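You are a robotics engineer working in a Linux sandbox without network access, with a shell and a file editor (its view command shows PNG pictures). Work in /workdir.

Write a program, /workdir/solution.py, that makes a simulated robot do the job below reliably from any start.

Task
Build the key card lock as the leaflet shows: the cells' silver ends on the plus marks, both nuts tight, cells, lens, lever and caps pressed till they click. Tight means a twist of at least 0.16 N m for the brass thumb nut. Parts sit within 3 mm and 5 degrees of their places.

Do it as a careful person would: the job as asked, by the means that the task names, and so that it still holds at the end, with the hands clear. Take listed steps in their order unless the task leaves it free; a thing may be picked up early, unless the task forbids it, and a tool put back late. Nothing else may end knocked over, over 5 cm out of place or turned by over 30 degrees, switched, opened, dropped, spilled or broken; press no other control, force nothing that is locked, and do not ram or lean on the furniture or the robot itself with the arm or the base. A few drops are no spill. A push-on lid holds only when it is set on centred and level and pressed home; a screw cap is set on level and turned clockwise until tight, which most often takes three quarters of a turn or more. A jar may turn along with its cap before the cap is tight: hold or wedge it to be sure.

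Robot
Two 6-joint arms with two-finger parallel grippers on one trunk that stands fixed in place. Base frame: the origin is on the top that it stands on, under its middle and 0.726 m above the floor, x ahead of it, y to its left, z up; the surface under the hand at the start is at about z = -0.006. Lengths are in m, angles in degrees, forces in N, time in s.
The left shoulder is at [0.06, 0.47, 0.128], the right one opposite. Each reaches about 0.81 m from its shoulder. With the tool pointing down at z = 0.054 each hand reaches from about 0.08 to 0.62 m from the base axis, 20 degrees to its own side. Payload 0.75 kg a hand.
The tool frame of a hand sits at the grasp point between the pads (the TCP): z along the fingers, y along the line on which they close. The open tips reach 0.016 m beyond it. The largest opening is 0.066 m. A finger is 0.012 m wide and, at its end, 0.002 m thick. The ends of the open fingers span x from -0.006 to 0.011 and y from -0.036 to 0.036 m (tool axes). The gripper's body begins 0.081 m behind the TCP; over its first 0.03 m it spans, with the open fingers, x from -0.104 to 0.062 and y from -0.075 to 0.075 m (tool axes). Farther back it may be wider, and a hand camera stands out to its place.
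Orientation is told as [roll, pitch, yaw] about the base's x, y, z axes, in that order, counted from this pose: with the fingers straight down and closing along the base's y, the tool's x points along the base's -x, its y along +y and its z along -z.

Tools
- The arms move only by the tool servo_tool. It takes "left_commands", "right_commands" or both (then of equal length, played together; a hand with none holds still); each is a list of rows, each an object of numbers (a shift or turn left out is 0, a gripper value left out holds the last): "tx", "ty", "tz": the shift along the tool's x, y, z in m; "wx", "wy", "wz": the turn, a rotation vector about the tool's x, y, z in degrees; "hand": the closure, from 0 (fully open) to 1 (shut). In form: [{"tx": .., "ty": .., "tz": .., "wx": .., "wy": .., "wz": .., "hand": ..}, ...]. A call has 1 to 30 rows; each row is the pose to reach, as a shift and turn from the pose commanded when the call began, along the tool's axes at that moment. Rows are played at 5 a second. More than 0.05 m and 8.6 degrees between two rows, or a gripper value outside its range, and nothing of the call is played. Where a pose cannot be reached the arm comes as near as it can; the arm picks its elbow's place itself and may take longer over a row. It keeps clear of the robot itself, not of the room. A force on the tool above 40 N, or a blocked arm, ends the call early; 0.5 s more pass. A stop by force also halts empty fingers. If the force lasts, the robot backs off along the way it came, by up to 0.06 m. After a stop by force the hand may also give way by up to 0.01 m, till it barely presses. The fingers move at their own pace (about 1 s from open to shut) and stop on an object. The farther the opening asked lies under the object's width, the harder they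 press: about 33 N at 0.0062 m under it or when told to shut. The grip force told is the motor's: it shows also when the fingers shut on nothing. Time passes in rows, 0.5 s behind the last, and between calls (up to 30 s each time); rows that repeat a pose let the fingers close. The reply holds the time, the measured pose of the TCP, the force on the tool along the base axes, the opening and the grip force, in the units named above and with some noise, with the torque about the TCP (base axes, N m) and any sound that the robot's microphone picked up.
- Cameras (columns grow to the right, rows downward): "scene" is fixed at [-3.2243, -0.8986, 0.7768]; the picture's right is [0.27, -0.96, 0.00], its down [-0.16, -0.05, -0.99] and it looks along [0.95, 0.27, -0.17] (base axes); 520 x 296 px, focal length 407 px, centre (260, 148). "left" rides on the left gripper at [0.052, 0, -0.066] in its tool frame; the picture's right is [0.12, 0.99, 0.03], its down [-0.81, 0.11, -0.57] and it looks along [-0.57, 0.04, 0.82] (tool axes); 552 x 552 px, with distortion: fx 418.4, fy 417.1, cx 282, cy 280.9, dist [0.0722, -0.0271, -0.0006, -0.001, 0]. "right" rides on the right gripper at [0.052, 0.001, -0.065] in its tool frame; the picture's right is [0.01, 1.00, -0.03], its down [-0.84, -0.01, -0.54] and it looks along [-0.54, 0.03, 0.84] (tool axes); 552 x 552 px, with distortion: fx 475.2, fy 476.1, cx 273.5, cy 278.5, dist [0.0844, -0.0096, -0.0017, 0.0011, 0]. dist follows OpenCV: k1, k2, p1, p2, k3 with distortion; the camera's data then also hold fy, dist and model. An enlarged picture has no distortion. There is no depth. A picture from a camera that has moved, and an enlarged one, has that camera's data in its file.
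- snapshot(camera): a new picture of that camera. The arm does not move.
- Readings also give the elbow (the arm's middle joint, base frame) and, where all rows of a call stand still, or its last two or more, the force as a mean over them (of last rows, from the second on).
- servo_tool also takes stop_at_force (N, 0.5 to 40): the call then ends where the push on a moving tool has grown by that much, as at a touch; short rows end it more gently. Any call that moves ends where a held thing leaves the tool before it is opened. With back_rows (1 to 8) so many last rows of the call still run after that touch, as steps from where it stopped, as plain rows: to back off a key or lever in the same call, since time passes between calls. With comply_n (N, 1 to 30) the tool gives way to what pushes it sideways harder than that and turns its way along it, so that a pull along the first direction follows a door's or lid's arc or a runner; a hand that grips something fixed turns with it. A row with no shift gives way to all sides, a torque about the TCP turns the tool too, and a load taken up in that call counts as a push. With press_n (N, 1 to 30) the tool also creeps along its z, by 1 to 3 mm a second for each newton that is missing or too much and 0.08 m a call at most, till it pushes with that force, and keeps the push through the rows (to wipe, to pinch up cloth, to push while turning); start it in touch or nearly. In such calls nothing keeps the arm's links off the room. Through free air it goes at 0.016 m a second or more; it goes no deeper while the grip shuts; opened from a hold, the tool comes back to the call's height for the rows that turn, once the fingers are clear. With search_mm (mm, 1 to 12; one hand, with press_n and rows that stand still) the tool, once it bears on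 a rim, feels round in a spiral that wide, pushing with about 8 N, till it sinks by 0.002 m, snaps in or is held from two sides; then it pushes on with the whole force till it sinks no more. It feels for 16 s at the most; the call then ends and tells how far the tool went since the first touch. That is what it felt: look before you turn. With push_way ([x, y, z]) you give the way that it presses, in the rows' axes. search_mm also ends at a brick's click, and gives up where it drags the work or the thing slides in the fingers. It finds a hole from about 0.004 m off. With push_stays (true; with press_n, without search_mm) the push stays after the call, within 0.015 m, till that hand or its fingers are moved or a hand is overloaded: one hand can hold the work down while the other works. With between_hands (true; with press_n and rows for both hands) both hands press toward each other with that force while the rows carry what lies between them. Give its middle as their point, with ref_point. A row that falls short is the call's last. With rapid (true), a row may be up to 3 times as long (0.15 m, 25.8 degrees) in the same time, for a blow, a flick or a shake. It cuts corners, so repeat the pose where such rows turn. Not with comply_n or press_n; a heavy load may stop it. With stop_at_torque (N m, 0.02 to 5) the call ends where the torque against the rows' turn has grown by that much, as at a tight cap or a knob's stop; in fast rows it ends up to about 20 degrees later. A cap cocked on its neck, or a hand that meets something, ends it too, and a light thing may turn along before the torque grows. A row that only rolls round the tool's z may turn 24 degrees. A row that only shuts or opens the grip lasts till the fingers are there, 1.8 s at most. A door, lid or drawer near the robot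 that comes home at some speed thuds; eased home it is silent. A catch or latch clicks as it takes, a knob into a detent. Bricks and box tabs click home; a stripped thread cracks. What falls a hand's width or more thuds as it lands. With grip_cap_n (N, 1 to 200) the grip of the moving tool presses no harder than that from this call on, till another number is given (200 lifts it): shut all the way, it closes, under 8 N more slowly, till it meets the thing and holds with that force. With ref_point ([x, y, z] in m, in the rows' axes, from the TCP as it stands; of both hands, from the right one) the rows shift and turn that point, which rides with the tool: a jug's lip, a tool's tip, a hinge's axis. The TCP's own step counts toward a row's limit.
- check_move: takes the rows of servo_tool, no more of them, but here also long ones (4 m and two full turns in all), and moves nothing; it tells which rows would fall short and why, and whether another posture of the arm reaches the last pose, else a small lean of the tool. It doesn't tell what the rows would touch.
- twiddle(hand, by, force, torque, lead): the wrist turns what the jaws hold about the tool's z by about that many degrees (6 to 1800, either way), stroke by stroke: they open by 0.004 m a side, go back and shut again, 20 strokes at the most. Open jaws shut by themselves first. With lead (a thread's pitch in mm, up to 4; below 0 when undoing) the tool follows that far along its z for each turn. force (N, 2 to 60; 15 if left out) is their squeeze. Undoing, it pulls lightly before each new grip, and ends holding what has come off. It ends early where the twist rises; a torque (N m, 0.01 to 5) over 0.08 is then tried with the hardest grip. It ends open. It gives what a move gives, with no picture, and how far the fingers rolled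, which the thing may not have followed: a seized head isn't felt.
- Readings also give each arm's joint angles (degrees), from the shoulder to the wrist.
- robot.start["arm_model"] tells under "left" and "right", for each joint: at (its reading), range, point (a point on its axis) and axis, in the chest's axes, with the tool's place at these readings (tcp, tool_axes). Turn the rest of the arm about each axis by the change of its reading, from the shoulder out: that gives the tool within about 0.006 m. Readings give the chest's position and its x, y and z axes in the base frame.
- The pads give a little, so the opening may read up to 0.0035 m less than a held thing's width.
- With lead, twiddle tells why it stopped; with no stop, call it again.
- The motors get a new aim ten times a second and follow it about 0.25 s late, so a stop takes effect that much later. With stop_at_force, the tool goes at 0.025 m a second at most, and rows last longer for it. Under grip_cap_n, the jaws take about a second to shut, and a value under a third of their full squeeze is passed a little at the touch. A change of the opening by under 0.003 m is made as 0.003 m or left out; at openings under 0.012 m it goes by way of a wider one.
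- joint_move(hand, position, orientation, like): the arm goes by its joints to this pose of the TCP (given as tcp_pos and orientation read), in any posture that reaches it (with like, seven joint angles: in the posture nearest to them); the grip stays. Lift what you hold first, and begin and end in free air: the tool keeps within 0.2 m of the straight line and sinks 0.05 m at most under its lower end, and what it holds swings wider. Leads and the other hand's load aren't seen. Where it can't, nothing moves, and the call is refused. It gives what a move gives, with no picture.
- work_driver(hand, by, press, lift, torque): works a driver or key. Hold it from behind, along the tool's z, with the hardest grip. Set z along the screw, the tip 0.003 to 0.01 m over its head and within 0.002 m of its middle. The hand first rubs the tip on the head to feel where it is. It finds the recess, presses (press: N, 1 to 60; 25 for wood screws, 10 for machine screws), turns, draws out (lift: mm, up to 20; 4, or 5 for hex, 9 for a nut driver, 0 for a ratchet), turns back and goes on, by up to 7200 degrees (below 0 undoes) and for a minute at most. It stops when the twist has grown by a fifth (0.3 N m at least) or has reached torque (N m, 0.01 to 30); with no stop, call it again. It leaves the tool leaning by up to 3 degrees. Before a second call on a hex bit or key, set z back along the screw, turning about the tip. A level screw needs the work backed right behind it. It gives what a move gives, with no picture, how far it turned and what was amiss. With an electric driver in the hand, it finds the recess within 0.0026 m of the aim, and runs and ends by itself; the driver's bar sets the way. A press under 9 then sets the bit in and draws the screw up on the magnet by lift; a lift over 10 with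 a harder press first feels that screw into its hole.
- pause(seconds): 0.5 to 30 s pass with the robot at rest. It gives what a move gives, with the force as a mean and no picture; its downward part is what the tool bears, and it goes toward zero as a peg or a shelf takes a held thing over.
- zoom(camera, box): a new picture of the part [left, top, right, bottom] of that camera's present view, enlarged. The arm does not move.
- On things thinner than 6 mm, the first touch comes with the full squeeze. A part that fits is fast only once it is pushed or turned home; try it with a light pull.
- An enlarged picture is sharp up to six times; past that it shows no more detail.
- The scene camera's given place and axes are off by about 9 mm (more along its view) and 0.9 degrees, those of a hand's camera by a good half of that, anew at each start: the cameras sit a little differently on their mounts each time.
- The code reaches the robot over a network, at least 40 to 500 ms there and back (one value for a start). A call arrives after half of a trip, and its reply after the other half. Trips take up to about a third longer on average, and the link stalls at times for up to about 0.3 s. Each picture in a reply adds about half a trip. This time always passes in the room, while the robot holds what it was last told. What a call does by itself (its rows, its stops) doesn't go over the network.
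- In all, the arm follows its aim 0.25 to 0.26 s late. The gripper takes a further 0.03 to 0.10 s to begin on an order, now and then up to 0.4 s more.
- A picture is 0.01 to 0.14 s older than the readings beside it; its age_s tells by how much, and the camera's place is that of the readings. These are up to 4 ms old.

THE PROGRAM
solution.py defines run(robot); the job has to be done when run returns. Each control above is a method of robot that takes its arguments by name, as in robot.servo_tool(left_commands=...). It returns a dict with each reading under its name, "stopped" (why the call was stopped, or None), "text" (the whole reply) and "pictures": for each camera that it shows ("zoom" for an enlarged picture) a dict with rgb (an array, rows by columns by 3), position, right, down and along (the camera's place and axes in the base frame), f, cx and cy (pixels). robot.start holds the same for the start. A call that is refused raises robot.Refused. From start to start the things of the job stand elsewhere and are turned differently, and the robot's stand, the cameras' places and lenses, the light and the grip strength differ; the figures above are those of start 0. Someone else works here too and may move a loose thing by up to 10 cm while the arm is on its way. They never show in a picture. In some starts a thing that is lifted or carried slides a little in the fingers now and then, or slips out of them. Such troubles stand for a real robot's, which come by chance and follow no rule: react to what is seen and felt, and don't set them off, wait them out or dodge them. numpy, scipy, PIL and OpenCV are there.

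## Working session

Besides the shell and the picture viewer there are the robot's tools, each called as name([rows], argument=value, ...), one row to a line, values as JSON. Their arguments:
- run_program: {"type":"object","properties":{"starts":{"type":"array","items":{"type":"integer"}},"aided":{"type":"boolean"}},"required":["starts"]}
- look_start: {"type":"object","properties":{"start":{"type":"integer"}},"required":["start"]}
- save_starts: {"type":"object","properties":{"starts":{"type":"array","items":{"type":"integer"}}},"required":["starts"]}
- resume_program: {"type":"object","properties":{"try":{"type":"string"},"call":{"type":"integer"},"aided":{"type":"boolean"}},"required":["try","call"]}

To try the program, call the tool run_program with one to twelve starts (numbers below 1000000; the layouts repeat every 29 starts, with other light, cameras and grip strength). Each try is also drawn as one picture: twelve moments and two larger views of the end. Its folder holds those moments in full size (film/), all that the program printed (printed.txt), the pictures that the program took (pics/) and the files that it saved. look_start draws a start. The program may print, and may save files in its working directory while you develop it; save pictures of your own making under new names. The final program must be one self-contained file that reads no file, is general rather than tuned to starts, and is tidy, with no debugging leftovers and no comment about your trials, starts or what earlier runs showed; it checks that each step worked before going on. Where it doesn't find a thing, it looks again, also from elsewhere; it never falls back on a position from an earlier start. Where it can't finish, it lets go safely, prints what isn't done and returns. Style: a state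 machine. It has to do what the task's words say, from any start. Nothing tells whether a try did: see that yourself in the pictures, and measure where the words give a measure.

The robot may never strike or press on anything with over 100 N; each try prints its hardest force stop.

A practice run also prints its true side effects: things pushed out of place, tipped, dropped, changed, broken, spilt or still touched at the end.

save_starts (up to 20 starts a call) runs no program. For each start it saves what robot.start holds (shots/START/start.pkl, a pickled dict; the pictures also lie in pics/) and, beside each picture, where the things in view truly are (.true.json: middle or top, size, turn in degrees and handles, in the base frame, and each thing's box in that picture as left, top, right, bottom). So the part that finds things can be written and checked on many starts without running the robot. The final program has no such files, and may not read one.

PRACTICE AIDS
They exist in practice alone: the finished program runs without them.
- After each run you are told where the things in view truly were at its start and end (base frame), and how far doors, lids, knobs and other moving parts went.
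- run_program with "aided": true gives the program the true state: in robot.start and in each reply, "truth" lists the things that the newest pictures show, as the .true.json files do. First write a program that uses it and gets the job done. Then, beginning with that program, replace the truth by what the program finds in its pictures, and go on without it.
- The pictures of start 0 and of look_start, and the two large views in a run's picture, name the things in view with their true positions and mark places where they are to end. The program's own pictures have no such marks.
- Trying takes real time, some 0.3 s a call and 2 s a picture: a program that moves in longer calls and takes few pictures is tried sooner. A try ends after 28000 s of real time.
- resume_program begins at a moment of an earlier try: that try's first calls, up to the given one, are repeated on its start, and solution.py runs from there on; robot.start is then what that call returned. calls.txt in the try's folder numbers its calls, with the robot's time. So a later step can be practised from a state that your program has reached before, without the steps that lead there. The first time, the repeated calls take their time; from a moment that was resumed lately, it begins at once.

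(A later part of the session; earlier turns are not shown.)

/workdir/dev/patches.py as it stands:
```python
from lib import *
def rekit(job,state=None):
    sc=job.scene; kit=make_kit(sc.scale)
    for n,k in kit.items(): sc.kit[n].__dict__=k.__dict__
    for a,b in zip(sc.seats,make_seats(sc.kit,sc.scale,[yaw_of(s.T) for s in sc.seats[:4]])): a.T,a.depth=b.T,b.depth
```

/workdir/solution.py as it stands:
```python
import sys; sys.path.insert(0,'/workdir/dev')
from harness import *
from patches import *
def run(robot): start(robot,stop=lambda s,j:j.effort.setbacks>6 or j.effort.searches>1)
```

```bash
cd /workdir; ls; wc -l src/*.py dev/*.py; cat dev/build.py; cat dev/stub.sh; cat dev/harness.py
```

```text
dev
pics
runs
shots
solution.py
src
start0
view
    12 src/00_head.py
    88 src/10_geometry.py
   139 src/20_shape.py
   214 src/30_view.py
    60 src/40_lock.py
    82 src/45_parts.py
   373 src/50_arm.py
   132 src/55_kit.py
    50 src/60_calibration.py
   296 src/65_scene.py
   205 src/70_plan.py
   598 src/80_job.py
    22 dev/an13.py
    14 dev/an_fine.py
    10 dev/an_fine2.py
     8 dev/an_glide.py
    11 dev/an_k.py
    17 dev/an_trim.py
    25 dev/b_cover.py
    30 dev/b_lever.py
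     6 dev/build.py
    10 dev/calls.py
    63 dev/collect13.py
    38 dev/colours.py
    20 dev/crops.py
     4 dev/e.py
     9 dev/ed.py
    42 dev/errmodel.py
    48 dev/errmodel2.py
    32 dev/explib.py
    26 dev/fit_cover.py
    46 dev/fit_fing.py
    22 dev/fit_leaf.py
    53 dev/fit_lock.py
    21 dev/fit_lock2.py
    62 dev/fit_parts.py
    46 dev/harness.py
    47 dev/kin.py
   105 dev/lib.py
    19 dev/mosaic.py
    52 dev/old_lock.py
    13 dev/overview.py
    13 dev/partdata.py
     5 dev/patches.py
     9 dev/q.py
     9 dev/sheet.py
    15 dev/show.py
    10 dev/showpart.py
    18 dev/t_clear.py
     7 dev/t_leaf.py
    14 dev/t_leaf2.py
    16 dev/t_plan.py
    21 dev/t_probe.py
    12 dev/t_probe2.py
    22 dev/t_scan.py
     8 dev/t_smoke.py
    16 dev/t_table.py
    12 dev/t_wall.py
     9 dev/things.py
    13 dev/tile.py
    10 dev/v1.py
  3409 total
import glob,re,subprocess
s=''.join(open(f).read() for f in sorted(glob.glob('/workdir/src/*.py')))
s=''.join(l for l in s.splitlines(True) if not l.strip().startswith('note(') and '#DEV' not in l)
s=s.replace("def run(self, state=State.FIND_LOCK):\n","def run(self):\n        state = State.FIND_LOCK\n").rstrip()+'\n'
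compile(s,'solution.py','exec'); open('/workdir/solution.py','w').write(s)
print(len(s.splitlines()),'lines;',sum(len(l)>120 for l in s.splitlines()),'long')
#!/bin/bash
# stub.sh [args to start()]
cat > /workdir/solution.py <<F
import sys; sys.path.insert(0,'/workdir/dev')
from harness import *
from patches import *
def run(robot): start(robot,$1)
F
import sys,os,time,pickle,re,traceback
import lib
from lib import *
class Rec:
    def __init__(s,robot): s.r=robot; s.start=robot.start; s.Refused=robot.Refused; s.n=0; s.clock=0; s.f=open('rec.pkl','wb'); s.truth=None
    def __getstate__(s): return {}
    def __setstate__(s,d): pass
    def __getattr__(s,name):
        if name.startswith('_'): raise AttributeError(name)
        def call(**k):
            s.n+=1
            try: r=getattr(s.r,name)(**k)
            except s.Refused as e: pickle.dump((s.n,name,k,str(e)),s.f); raise
            s.clock=r.get('clock',s.clock); d={a:b for a,b in r.items() if a!='pictures'}
            if name=='snapshot':
                d['pictures']={c:{**p,'rgb':cv2.imencode('.png',np.asarray(p['rgb'],np.uint8),[cv2.IMWRITE_PNG_COMPRESSION,1])[1]} for c,p in r['pictures'].items()}; s.truth=r.get('truth')
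                lib.note('  #',s.n)
            for m in re.findall(r'[^.\n]*(?:[Ss]ound|hear|click|thud|crack)[^\n]*',r.get('text','')): lib.note('  SOUND',m[:200])
            pickle.dump((s.n,name,k,d),s.f); s.f.flush(); return r
        return call
def start(robot,stop=None,resume=None,patch=None):
    cv2.setNumThreads(1); rec=Rec(robot); out=open('log.txt','w'); os.makedirs('st',exist_ok=True); t0=time.time(); tf=open('tracks.pkl','wb')
    def fmt(a):
        if isinstance(a,Move): return f'{a.arm.name} cost {a.cost:.0f} ({a.source.cost:.0f},{a.target.cost:.0f}) gaps {a.source.gap:.0f},{a.target.gap:.0f} from {a.source.T[:2,3].round()} to {"seat" if a.seat else a.target.T[:2,3].round()} lean {180-tilt_of(a.source.T@a.grip.T)/DEG:.0f}' if a.arm else 'none'
        return f'{a:.2f}' if isinstance(a,(float,np.floating)) else re.sub(r'\s+',' ',str(a)).replace('[ ','[') if isinstance(a,np.ndarray) else str(a)
    def note(*a):
        if isinstance(a[0],State):
            pickle.dump((a[0],a[1]),open(f'st/{rec.n}.pkl','wb')) if not a[1].views else None
            print(a[0].name,a[1].seat.kind.name if a[1].seat else '',f'@{rec.n} t={rec.clock:.0f}',file=out,flush=True)
            if stop and stop(a[0],a[1]): raise StopIteration
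        else: print(*map(fmt,a),file=out,flush=True)
    lib.note=note; track=View.track
    def tr(v,shape,T,frame,sigma,screens=(),reach=0):
        sc,R=track(v,shape,T,frame,sigma,screens,reach); M=inv(v.camera)@R
        if sys._getframe(1).f_code.co_name not in('judge','revisit'): pickle.dump((rec.n,sys._getframe(1).f_code.co_name,sc,v.project(apply(M,v.edges(shape,M,v.local(screens))[1])).astype(np.float16)),tf); tf.flush()
        return sc,R
    View.track=tr
    if resume:
        state,job=pickle.load(open(resume,'rb')); job.robot=rec
        for a in job.arms: a.robot=rec
    else: state,job=State.FIND_LOCK,Job(rec)
    if patch: state=patch(job,state) or state
    try: job.run(state)
    except StopIteration: pass
    except Exception: traceback.print_exc(file=out); print(traceback.format_exc()[-300:])
    print(f'sim {rec.clock:.0f} real {time.time()-t0:.0f} cpu {time.process_time():.0f}'); out.flush()
```

```bash
cd /workdir; cat src/80_job.py
```

```text
# ---------------------------------------------------------------- the job

class State(enum.Enum):
    FIND_LOCK, CALIBRATE, SURVEY, CHOOSE, SEARCH, SIGHT, INSPECT, PICK, SET_DOWN = range(9)
    CARRY, LINE_UP, PUSH, TIGHTEN, CHECK, REGRIP, RECOVER, FINISH, DONE = range(9, 18)


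# Views of the lock: place along it, distance, and the tool's yaw, pitch and roll.
LOCK_VIEWS = ((110, 255, 0, 10, 0), (120, 195, -75, 0, 0), (90, 225, -130, 25, 0), (80, 185, -20, 25, -20),
              (110, 215, 60, 5, -15), (120, 175, 10, -10, 10), (50, 165, -30, 0, 0))
SURVEY_POINTS = ((40, 170), (130, 20), (380, 60), (280, 230), (530, 260), (560, 450), (380, 560), (150, 600),
                 (300, 400), (130, 320))
MOST_SETBACKS = 14
ROUGHLY, CLOSELY = spread(2, 1.5, 0.3, 0.4), spread(0.3, 0.3, 0.1, 0.1)
NUT_TORQUE = 0.22


@dataclass
class Effort:
    """What has been tried for the present seat, and the places that are still to be looked at."""
    setbacks: int = 0
    detours: int = 0
    searches: int = 0
    misses: int = 0
    flaws: int = 0
    leads: list = field(default_factory=list)
    visited: list = field(default_factory=list)


class Job:
    """The state machine. Each state is a method that returns the next state."""

    def __init__(self, robot):
        self.robot = robot
        self.arms = left, right = [Arm(robot, name) for name in ("left", "right")]
        self.arm, left.other, right.other = left, right, left
        self.calibration = self.scene = self.seat = self.move = None
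        self.held = self.lock = self.goal = None
        self.views, self.effort = [], Effort()

    def run(self, state=State.FIND_LOCK):
        while state is not State.DONE and self.effort.setbacks < MOST_SETBACKS + 5:
            note(state, self)
            try:
                state = getattr(self, state.name.lower())()
            except (Setback, self.robot.Refused) as setback:
                note("SETBACK", setback)
                print(f"{state.name.lower()}: {setback}")
                self.effort.setbacks += 1
                state = State.RECOVER
        undone = [seat.kind.name for seat in self.scene.seats if not seat.done] if self.scene else ["all parts"]
        print(f"Not fitted: {', '.join(undone)}." if undone else "The lock is built.")

    # Getting about.

    def load(self):
        """Points of the held part in the tool's frame."""
        if self.held is None:
            return np.zeros((0, 3))
        shape = self.move.thing.kind.shape
        return apply(self.held, np.r_[shape.points[::10], shape.core[:20]])

    def park(self, arm):
        self.travel(arm, tool_pose((250, 440 * arm.side, 230), 0))

    def use(self, arm):
        """Makes this the working arm, with the other one out of its way."""
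        if arm is not self.arm:
            self.park(self.arm)
            self.arm = arm

    def travel(self, arm, T):
        q = arm.reach(T)
        for here in plan_route(self.scene, arm, q, self.load()) if self.scene else [q]:
            arm.swing(here)

    def visit(self, arm, poses):
        """A picture from the first of the poses that the arm can take with room to spare, or None."""
        for T in poses:
            q = arm.joints_for(T)
            if q is None or q[2] < 12 * DEG or self.scene and room_cost(self.scene, arm, q, WIDEST, margin=12) > 2:
                continue
            try:
                self.travel(arm, T)
            except self.robot.Refused:
                continue
            if arm.gap < 55:
                arm.fingers(WIDEST)
            return arm.look()
        return None

    def obscured(self, arm, T, point):
        """Whether something stands between the point and the camera at this pose of the tool."""
        eye = (T @ arm.mount)[:3, 3]
        sight = as_balls(np.linspace(point + 35 * unit(eye - point), eye, 20))
        return self.scene.clearance(sight, None, 6) < 6 or not arm.sees_past(T, point)

    def look_at(self, point, distance, turned=0.0, unlike=()):
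        """A picture of a point, by the nearer arm if it can, from another side than some earlier views."""
        sides = [unit(view.camera[:3, 3] - point) for view in unlike]
        for arm in sorted(self.arms, key=lambda arm: norm(arm.shoulder - point) - 80 * (arm is self.arm)):
            poses = [arm.gaze(point, part * distance, arm.bearing(point) + turned + arm.side * yaw * DEG, pitch * DEG)
                     for part in (1, 0.85, 1.3) for yaw in (0, 60, -60, 110, -110) for pitch in (10, 0, 22, -12, -25)]
            poses = [T for T in poses if posture_cost(arm, T) < 12
                     and all(unit((T @ arm.mount)[:3, 3] - point) @ side < np.cos(40 * DEG) for side in sides)]
            if poses:
                self.use(arm)
                if view := self.visit(arm, sorted(poses, key=lambda T: self.obscured(arm, T, point))):
                    return view
        return None

    # Getting to know the arms and the table.

    def find_lock(self):
        """Each arm looks at the middle of the table."""
        shape, self.views, self.calibration = lock_shape(), [], None
        for arm in self.arms:
            self.park(arm)
        for arm in self.arms[::-1]:
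            self.use(arm)
            for x, y in ((270, 20), (240, 100 * arm.side), (330, 60 * arm.side)):
                view = self.visit(arm, [arm.gaze((x, y, 0), far, 0, 22 * DEG, -24 * DEG * arm.side) for far in (440, 400)])
                if view is None:
                    continue
                arm.register(view, 25)
                fits = []
                for z in (5, 25, 45):
                    poses = [inv(view.camera) @ pose(rot(Z * yaw * DEG), (x, y, z)) for yaw in range(-126, -53, 3)]
                    fits += [view.fit(shape, view.slid(T, offset), spread(20, 20, 4, 5), 16)
                             for _, T, offset in view.search(shape, poses, 200, 8, 3, most=400)]
                fit = max(fits, key=lambda fit: fit.score)
                note("  lock", fit.score)
                if fit.score > 0.38:
                    T = view.camera @ fit.T
                    self.calibration = self.calibration or Calibration(self.arms, pose(rot(Z * yaw_of(T)), (*T[:2, 3], 26)))
                    self.calibration.add(arm, fit, view.q)
                    self.calibration.refine()
                    self.views.append((arm, view))
                    break
            else:
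                raise Setback("the lock is not in sight")
        return State.CALIBRATE

    def calibrate(self):
        """Each arm looks at the lock from many sides and at its own fingers."""
        known, shape = self.calibration, lock_shape()
        for arm in self.arms:
            self.use(arm)
            s, sightings = arm.side, 0
            for x, distance, yaw, pitch, roll in LOCK_VIEWS:
                view = self.visit(arm, [arm.gaze(apply(known.lock, (-s * (x + more), 0, 10)), distance,
                                                 s * yaw * DEG, pitch * DEG, s * roll * DEG) for more in (0, 30, 60)])
                if view is None:
                    continue
                arm.register(view, 20)
                T = inv(view.camera) @ known.lock
                T[:3, 3] /= known.scale
                poses = [shift(z=z) @ turn(Z * a * DEG) @ T for a in (-2, 0, 2) for z in (-8, 0, 8)]
                fit = max((view.fit(shape, view.swung(T, offset), spread(10, 10, 3, 3))
                           for _, T, offset in view.search(shape, poses, 60, most=300)), key=lambda fit: fit.score)
                note("  lock", fit.score, known.scale)
                if fit.score > 0.33:
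                    known.add(arm, fit, view.q)
                    self.views.append((arm, view))
                    sightings += 1
            if sightings < 4:
                raise Setback("the lock was seen too seldom")
            self.travel(arm, tool_pose((330, s * 330, 200), 0))
            for gap in (42, 58):
                arm.fingers(gap)
                self.sight_fingers(arm)
        known.refine()
        for arm, view in self.views:
            arm.register(view)
        note("  calibration", known.values)
        self.scene = Scene(known.lock, known.scale, [self.bay_turn(bay) for bay in BAYS])
        return State.SURVEY

    def sight_fingers(self, arm):
        view, shape = arm.look(), finger_shape(arm.gap)
        view.blocked[:] = 0
        found = view.search(shape, [shift(z=z) @ inv(arm.mount) for z in (-6, -3, 0, 3, 6)], 30, keep=4)
        fit = max((view.fit(shape, shift(*offset / view.focal * 85) @ T, spread(4, 4, 1, 1)) for _, T, offset in found),
                  key=lambda fit: fit.score)
        note("  fingers", fit.score, twist_of(arm.mount @ fit.T) / spread(1, 1, 1, 1))
        if fit.score > 0.55:
            self.calibration.add(arm, fit)

    def bay_turn(self, bay):
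        """How a cell is turned in this bay, by which end has the red plus mark."""
        patch = np.array(list(itertools.product(np.linspace(-3, 3, 7), np.linspace(-3, 3, 7), [2.3]))) + (*bay, 0)
        ends = [apply(self.calibration.lock, self.calibration.scale * (patch + x * X)) for x in (13.7, -13.7)]
        redder = sum(np.subtract(*(np.percentile(view.colours(end)[:, 0], 85) for end in ends))
                     for _, view in self.views if view.sees(np.vstack(ends)).all())
        note("  bay", redder)
        return 0.0 if redder >= 0 else np.pi

    def survey(self):
        """Looks over the whole table."""
        scene, views = self.scene, []
        scene.find_leaflet([view for _, view in self.views])
        for arm in self.arms[::-1]:
            self.use(arm)
            arm.fingers(WIDEST)
            point = apply(scene.lock, (0, 240, 60))
            views.append(self.visit(arm, [arm.gaze(point, far, -arm.side * yaw * DEG, -15 * DEG)
                                          for far in (520, 470) for yaw in (22, 35, 48)]))
            views += [self.look_at(np.array([x, arm.side * y, scene.table]), 360) for x, y in SURVEY_POINTS]
        views = [view for view in views if view]
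        overviews = [view for _, view in self.views[:2]]
        scene.find_leaflet(views + overviews)
        scene.find_cartons(views)
        scene.find_cover(overviews + views[:1], scene.lock @ shift(y=140), 100)
        for view in views:
            scene.scan(view)
        self.views = []
        return State.CHOOSE

    # Finding and fetching the next part.

    def choose(self):
        """Takes the next seat in the leaflet's order and plans the carry of a part for it."""
        scene = self.scene
        seat = next((seat for seat in scene.seats if not seat.done), None)
        if seat is None:
            return State.FINISH
        if seat is not self.seat:
            self.seat, self.effort = seat, Effort()
            for arm in self.arms:
                arm.shunned.clear()
        effort, self.move = self.effort, Move(200)
        for thing in scene.named(seat.kind.name):
            doubt = 150 * max(0.58 - thing.score, 0)
            trusted = thing.sure or not thing.kind.scattered or thing.examined and (thing.score > 0.5 or not effort.leads)
            if trusted and doubt + 4 < self.move.cost:
                move = plan_move(scene, self.arms, thing, seat, 14 + 8 * min(effort.detours, 3))
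                move.cost += doubt
                self.move = min(self.move, move, key=price)
        note("  plan", seat.kind.name, self.move)
        if self.move.arm is None:
            return State.SEARCH
        return State.SIGHT if self.move.seat and seat.kind.name == "cover" else State.INSPECT

    def search(self):
        """Looks closely at what may be the part, then where it may have gone, then over the table from other sides."""
        scene, kind, effort = self.scene, self.seat.kind, self.effort
        doubtful = [thing for thing in scene.things if thing.kind.scattered and not thing.sure and not thing.examined
                    and (thing.kind is kind or not effort.leads)
                    and all(norm(thing.place - place) > 20 for place in effort.visited)]
        focus = max(doubtful, key=lambda thing: thing.guesses.get(kind, [0])[0], default=None)
        if focus:
            focus.examined = True
            effort.visited.append(focus.place)
        elif not effort.leads:
            effort.searches, effort.visited = effort.searches + 1, []
            if effort.searches > 3:
                return State.FINISH
            aside = 40 * (effort.searches - 1) * np.array([-1, (-1) ** effort.searches])
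            effort.leads = [thing.place[:2] for thing in scene.things if kind in thing.guesses] + [
                (x, side * y) + aside for side in (self.arm.side, -self.arm.side) for x, y in SURVEY_POINTS]
        point = np.r_[focus.place[:2] if focus else effort.leads.pop(0), scene.table]
        if view := self.look_at(point, 220 if focus else 300, (0, 35, -35, 70)[effort.searches] * DEG):
            scene.scan(view, focus)
            if kind.name == "cover":
                scene.find_cover([view], pose(scene.lock[:3, :3], point), 200)
        return State.CHOOSE

    def lose(self, *places):
        """Forgets the part that was being fetched, and notes to look for it at these places and round the first."""
        self.held = self.seat.found = None
        self.scene.things = [thing for thing in self.scene.things if thing is not self.move.thing]
        self.effort.leads = [place[:2] for place in (*places, *(places[0] + 90 * way for way in (X, Y, -X, -Y)))]
        self.effort.searches, self.effort.visited = 0, []

    def sight(self):
        """The held cover will fill the picture, so the empty hand sights the lock from where it will put it."""
        arm = self.move.arm
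        self.use(arm)
        tool = shift(z=self.seat.depth) @ self.move.target.T @ self.move.grip.T
        self.travel(arm, shift(z=40) @ tool)
        arm.fingers(WIDEST)
        if not self.move.thing.perched:
            arm.glide(shift(z=5) @ tool)
        self.locate(arm.look())
        return State.INSPECT

    def inspect(self):
        """Takes a close look at the part from above its grip, and goes on if the plan still holds."""
        scene, move = self.scene, self.move
        arm, thing, kind = move.arm, move.thing, move.thing.kind
        self.use(arm)
        self.travel(arm, self.backed(move.source.T @ move.grip.T, HOVER))
        if arm.gap < max(45, move.source.gap - 2):
            arm.fingers(max(50, move.source.gap))
        view = arm.look()
        if kind.name == "cover" or thing.perched:
            score, thing.T = view.track(kind.shape, thing.T, thing.T, spread(4, 1.5, 0.4, 1), scene.assembly(), 30)
            seen = score > 0.35
        else:
            scene.scan(view, min(scene.things, key=lambda other: norm(other.place - thing.place) + 20 * (not other.kind.scattered)))
            seen = thing in scene.things
        if not seen:
            self.lose(thing.place)
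            raise Setback(f"the {kind.name} is not where it was")
< truncated 44 characters >e.T)
        moved = twist_of(inv(move.source.T) @ T)
        note("  seen", thing.kind.name, thing.score, moved / spread(1, 1, 1, 1))
        thing.examined = True
        if thing.kind is kind and norm(moved[:3]) < 20 and norm(moved[3:]) < 20 * DEG:
            hold = Station(scene, thing, T).room(arm, move.grip, T)
            if hold.cost + posture_cost(arm, T @ move.grip.T) < 1.3 * move.source.cost + 8:
                move.source = hold
                return State.PICK
        raise Setback(f"the {kind.name} needs another grip")

    @staticmethod
    def backed(tool, height):
        """The tool's pose on its way down to a grip; a rolled tool comes in along its fingers at the last."""
        sideways = tool[:3, 1] * tool[2, 1] * min(height, 18)
        return shift(*height * Z - sideways) @ tool

    def pick(self):
        """Grips the part, lifts it, and sees how it lies in the fingers."""
        move, arm = self.move, self.arm
        thing, kind, grip = move.thing, move.thing.kind, move.grip
        arm.glide(self.backed(move.source.T @ grip.T, 22), gap=move.source.gap)
        view = arm.look()
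        sigma = spread(2, 1, 0.5, 0.5 if kind.name == "cover" else 2)
        score, T = view.track(kind.shape, move.source.T, level(thing.T), sigma, self.scene.screens(view, thing.place, 25, thing))
        note("  close", score, twist_of(inv(move.source.T) @ T) / spread(1, 1, 1, 1))
        if score < 0.25:
            raise Setback(f"the {kind.name} has moved")
        thing.T, tool = T, T @ grip.T
        arm.approach(tool, PAD, move.source.gap - grip.width < 12 or kind.name == "nut")
        arm.fingers(0)
        self.held = inv(arm.tool) @ T
        note("  gripped", arm.gap, grip.width, twist_of(self.held @ grip.T) / spread(1, 1, 1, 1), arm.force)
        self.held = squeezed(self.held, grip)
        if not grip.width - 5 < arm.gap < grip.width + 4:
            self.held = None
            arm.fingers(move.source.gap)
            raise Setback(f"the fingers missed the {kind.name}")
        self.scene.things.remove(thing)
        arm.rise(48)
        self.watch_load(arm.look())
        return State.CARRY if move.seat else State.SET_DOWN

    def watch_load(self, view):
        """Makes sure that the part is still held, and notes how."""
        kind, arm = self.move.thing.kind, self.arm
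        if arm.gap < self.move.grip.width - 5:
            raise Setback(f"the {kind.name} slipped out")
        sigma = np.array([1.5, 0.4, 1.0, 0.7 * DEG, 2.5 * DEG, 2.5 * DEG])
        score, T = view.track(kind.shape, arm.tool @ self.held, arm.tool @ shift(*PAD), sigma, reach=25)
        held = kind.nearest(inv(arm.tool) @ T, self.held)
        note("  held", score, arm.gap, twist_of(held @ self.move.grip.T) / spread(1, 1, 1, 1))
        if score > 0.25:
            self.held = held

    def let_go(self):
        self.held = None
        self.arm.fingers(self.move.target.gap)

    def set_down(self):
        """Puts the part on the table, to take it again in another way."""
        move, arm = self.move, self.arm
        T = move.target.T
        self.travel(arm, shift(z=40) @ T @ inv(self.held))
        self.watch_load(arm.look())
        tool = T @ inv(self.held)
        arm.glide(shift(z=3) @ tool)
        arm.land(PAD, apply(tool, PAD)[2] - 1, 1.0)
        note("  down", twist_of(inv(tool) @ arm.tool) / spread(1, 1, 1, 1), arm.force)
        if move.grip.tipped is not None and T[2, 2] > 0.9:
            T = T @ inv(move.grip.tipped)
        self.scene.things.append(Thing(T, move.thing.kind, {move.thing.kind: (0.7, T)}, examined=True))
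        self.let_go()
        arm.glide(shift(*-arm.tool[:3, 2] * (28, 28, 16)) @ arm.tool)
        arm.rise(35)
        self.effort.detours += 1
        return State.CHOOSE

    # Fitting it.

    def locate(self, view, again=False):
        """Notes the lock's pose and the seat's as this picture shows them; again, if the arm has hardly moved."""
        scene, seat, host = self.scene, self.seat, self.seat.host
        lock, sigma, reach = (self.lock, CLOSELY, 0) if again else (scene.lock, ROUGHLY, 12)
        screens = [(thing.kind.shape, thing.T) for thing in scene.things if thing.perched]
        screens += [] if self.held is None else [(seat.kind.shape, self.arm.tool @ self.held)]
        screens += [] if seat.found is None else [(seat.kind.shape, lock @ seat.found)]
        score, lock = view.track(scene.built(seat), lock, lock @ seat.T, sigma, screens, reach)
        if score < 0.25:
            raise Setback("the lock is not seen as expected")
        shape, found, meant = (host.kind.shape, host.found, host.T) if host else (scene.body, np.eye(4), np.eye(4))
        screens += [(other, lock @ inv(scene.lock) @ T) for other, T in scene.assembly(seat) if other is not shape]
        mouth = seat.T[:3, 3] + seat.depth * Z
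        wobble = 1.5 if seat.kind.name == "lever" and not again else 0.1
        fine, T = view.track(shape, lock @ found, lock @ shift(*mouth), spread(0.5 + wobble, 0.2, wobble, 0.2), screens)
        T = T if fine > 0.25 else lock @ found
        if host:
            host.found = inv(lock) @ T
        aside = apply(T @ inv(meant), mouth) - apply(lock, mouth)
        note("  located", score, fine, apply(lock, mouth) - apply(scene.lock, mouth), aside)
        self.lock, self.goal = lock, shift(*aside[:2]) @ lock @ inv(scene.lock) @ self.move.target.T

    def carry(self):
        """Brings the part over its seat, so that the camera sees both."""
        arm, blind = self.arm, self.seat.kind.name == "cover"
        above = shift(z=self.seat.depth + (42 if blind else 28)) @ self.move.target.T @ inv(self.held)
        asides = (T for T in (above @ shift(x) for x in (-25, -15, -7) if not blind)
                  if posture_cost(arm, T) < posture_cost(arm, above) + 8
                  and room_cost(self.scene, arm, arm.reach(T), arm.gap, margin=5) < 2)
        self.travel(arm, next(asides, above))
        view = arm.look()
        self.watch_load(view)
        if not blind:
            self.locate(view)
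        return State.LINE_UP

    def line_up(self):
        """Lines the part up with its seat by sight and lowers it on to it; after misses, a little to the side."""
        arm, seat, blind = self.arm, self.seat, self.seat.kind.name == "cover"
        arm.glide(shift(z=seat.depth + 5) @ self.goal @ inv(self.held))
        view = arm.look()
        self.watch_load(view)
        if not blind:
            self.locate(view, again=True)
        k = max(self.effort.misses - 1, 0) % 8
        tool = shift(*0.7 * k ** 0.5 * rot(2.4 * k * Z) @ X + seat.depth * Z) @ self.goal @ inv(self.held)
        point, keyed = self.held[:3, 3], len(seat.kind.yaws(1)) > 1
        arm.trim(tool, point, 0.35, (0.12 if blind else 0.7) * DEG if keyed else np.inf)
        arm.sounds = ""
        arm.land(point, apply(tool, point)[2] - 1, 1.0)
        return State.PUSH

    def push(self):
        """Pushes the part down while shaking it, harder and harder, till it clicks or is home."""
        arm, seat = self.arm, self.seat
        tool, point = self.goal @ inv(self.held), self.held[:3, 3]
        most, home, entered = {"click": (32, -np.inf, 3), "thread": (8, 8, 9), "": (10, 1, 3)}[seat.fastening]
        seat.found, force, last = seat.T, 2.0, np.inf
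        while True:
            miss = apply(arm.tool, point) - apply(tool, point)
            note("  push", force, miss, rotvec(arm.tool @ inv(tool)) / DEG, arm.force, arm.gap)
            seat.fastened |= "snap" in arm.sounds
            force = force + 2 + force / 3 if last - miss[2] < 1 else force if last - miss[2] < 2 else 2.0
            if seat.fastened or miss[2] < home or force > most:
                break
            last = miss[2]
            shake = [DEG * np.array([0, 0, 0, 0.5 * np.cos(a), 0.6 * np.sin(a), 0.6 * np.cos(1.7 * a)])
                     for a in np.arange(6) * 1.3] * (force > 2)
            arm.bear(shift(z=max(miss[2] - (2 if force > 2 else 5), -0.5)) @ tool, point, force, shake)
        if not seat.fastened and miss[2] > entered:
            seat.found = None
            arm.relax()
            self.effort.misses += 1
            if self.effort.misses % 4 == 0:
                raise Setback(f"the {seat.kind.name} does not enter its seat")
            return State.LINE_UP
        arm.relax()
        self.let_go()
        arm.rise(40)
        return State.TIGHTEN if seat.fastening == "thread" else State.CHECK

    def tighten(self):
        """Runs the nut down with the wrist, stroke by stroke, and twists it till the torque shows that it is tight."""
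        stud, width, point, ends = self.move.target.T[:3, 3], self.move.grip.width, TIP * Z, np.array([-162, 162]) * DEG
        arm = min(self.arms, key=lambda arm: norm(arm.shoulder - stud))
        self.use(arm)
        self.travel(arm, tool_pose(stud + 65 * Z, arm.bearing(stud)))
        arm.fingers(width + 12)
        self.locate(arm.look())
        height, stopped, arm.sounds = 7.5, False, ""
        for _ in range(10):
            arm.roll(ends[0])
            tool = tool_pose(self.goal[:3, 3] + height * Z + point, yaw_of(arm.tool) + np.pi)
            if norm((apply(tool, point) - apply(arm.tool, point)) * (1, 1, 0.6)) > 1.5:
                arm.approach(tool, point, True)
            arm.fingers(0 if stopped else width - 4)
            if arm.squeeze < 3 or arm.gap < width - 6:
                raise Setback("the fingers missed the nut")
            if stopped and arm.roll(arm.aim[5] + 30 * DEG, 1.5, NUT_TORQUE):
                self.seat.fastened = "crack" not in arm.sounds
                note("  tight", arm.q[5] / DEG, arm.sounds)
                break
            if height > 4:
                height -= 1
                arm.land(point, apply(arm.tool, point)[2] - 1)
            stopped = arm.roll(ends[1], 12, 0.1)
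            note("  stroke", stopped, arm.q[5] / DEG, apply(arm.tool, point) - self.goal[:3, 3], arm.reply[f"{arm.name}_ft_torque"], arm.force, arm.gap, arm.squeeze)
            arm.fingers(width + 9)
        arm.fingers(width + 9)
        arm.rise(40)
        return State.CHECK

    def measure(self, view):
        """The score of the fitted part in a picture, its pose in the lock, and the line of sight to it."""
        scene, seat = self.scene, self.seat
        self.locate(view)
        meant = self.lock @ seat.T
        screens = [(shape, self.lock @ inv(scene.lock) @ T) for shape, T in scene.assembly(seat)]
        tried = [view.track(seat.kind.shape, shift(z=z) @ meant, meant, spread(1, 1.5, 2, 3), screens)
                 for z in np.arange(0, seat.depth + 2, 4)]
        score, T = max(tried, key=lambda found: found[0] + 0.04 * (found is tried[0]))
        T = seat.kind.nearest(T, meant)
        if seat.kind.name == "cell" and scene.reversed(view, T):
            T = T @ turn(Z * np.pi)
        note("  measured", score, twist_of(inv(meant) @ T) / spread(1, 1, 1, 1))
        return score, inv(self.lock) @ T, unit((inv(meant) @ view.camera)[:3, 3])

    def check(self):
        """Measures from two sides how the part sits."""
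        seat, kind, views, found = self.seat, self.seat.kind, [], []
        middle = kind.shape.points.mean(0)
        point = apply(self.scene.lock @ seat.T, middle)
        while len(views) < 2 and (view := self.look_at(point, 175, 25 * DEG * self.effort.flaws, views)):
            views.append(view)
            found.append(self.measure(view))
        if not found:
            raise Setback(f"the {kind.name} cannot be looked at")
        score, T, _ = max(found, key=first)
        found = [(inv(seat.T) @ T, np.eye(3) - 0.97 * np.outer(sight, sight)) for part, T, sight in found if part > 0.65 * score]
        miss = np.linalg.solve(sum(across for _, across in found) + 0.04 * np.eye(3),
                               sum(across @ (apply(off, middle) - middle) for off, across in found))
        turned = min((rotvec(off) for off, _ in found), key=norm)
        note("  sits", kind.name, score, miss, turned / DEG, seat.fastened)
        if score > 0.3 and norm(miss) < 2.6 and norm(turned) < 4.5 * DEG and seat.fastened == bool(seat.fastening):
            seat.done, seat.found = True, seat.T
            return State.CHOOSE
        self.effort.flaws += 1
        if self.effort.flaws > 5:
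            return State.FINISH
        seat.fastened = False
        if score < 0.3:
            self.lose(point)
        elif seat.fastening == "thread" and norm(miss[:2]) < 2:
            return State.TIGHTEN
        elif miss[2] < seat.depth - 2 and norm(turned) < 12 * DEG and self.effort.flaws % 2:
            seat.found = T
            return State.REGRIP
        else:
            seat.found, T = None, self.lock @ T
            self.scene.things.append(Thing(T, kind, {kind: (0.7, T)}, perched=True))
        return State.CHOOSE

    def regrip(self):
        """Takes hold of a part that is in its seat but not home."""
        arm, move, seat = self.move.arm, self.move, self.seat
        self.use(arm)
        self.travel(arm, shift(z=HOVER) @ move.target.T @ move.grip.T)
        arm.fingers(move.target.gap)
        self.locate(arm.look())
        T = seat.kind.nearest(self.lock @ seat.found, self.goal)
        arm.glide(shift(z=15) @ T @ move.grip.T)
        arm.approach(T @ move.grip.T, PAD, True)
        arm.fingers(0)
        self.held, arm.sounds = squeezed(inv(arm.tool) @ T, move.grip), ""
        self.watch_load(arm.look())
        return State.PUSH

    # Trouble, and the end.

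    def recover(self):
        """Gets the arm into free air and picks the job up again."""
        arm, move, effort = self.arm, self.move, self.effort
        way = np.array([arm.tool[:3, 3], arm.true_pose(arm.before)[:3, 3]])
        seated = self.seat is not None and self.seat.found is not None and not self.seat.done
        if seated:
            self.held = None
        elif self.held is not None:
            arm.fingers(0)
            if arm.gap < move.grip.width - 5:
                self.lose(*np.linspace(*way, 1 + int(norm(way[1] - way[0]) / 90)))
        if self.held is None and arm.squeeze > 3:
            arm.fingers(arm.gap + 9)
        if arm.tool[2, 3] < 130:
            arm.rise(30)
        if self.held is not None:
            self.watch_load(arm.look())
            if effort.setbacks >= MOST_SETBACKS or effort.setbacks % 3 == 0 and move.thing.kind.rests and not move.thing.perched:
                move.seat, move.target = None, move.source
            return State.CARRY if move.seat else State.SET_DOWN
        if effort.setbacks >= MOST_SETBACKS:
            return State.FINISH
        if self.scene is None:
            return State.FIND_LOCK
        return State.SURVEY if self.views else State.CHECK if seated else State.CHOOSE

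    def finish(self):
        """Clears the hands."""
        self.park(self.arm)
        return State.DONE


def run(robot):
    cv2.setNumThreads(1)
    Job(robot).run()
```

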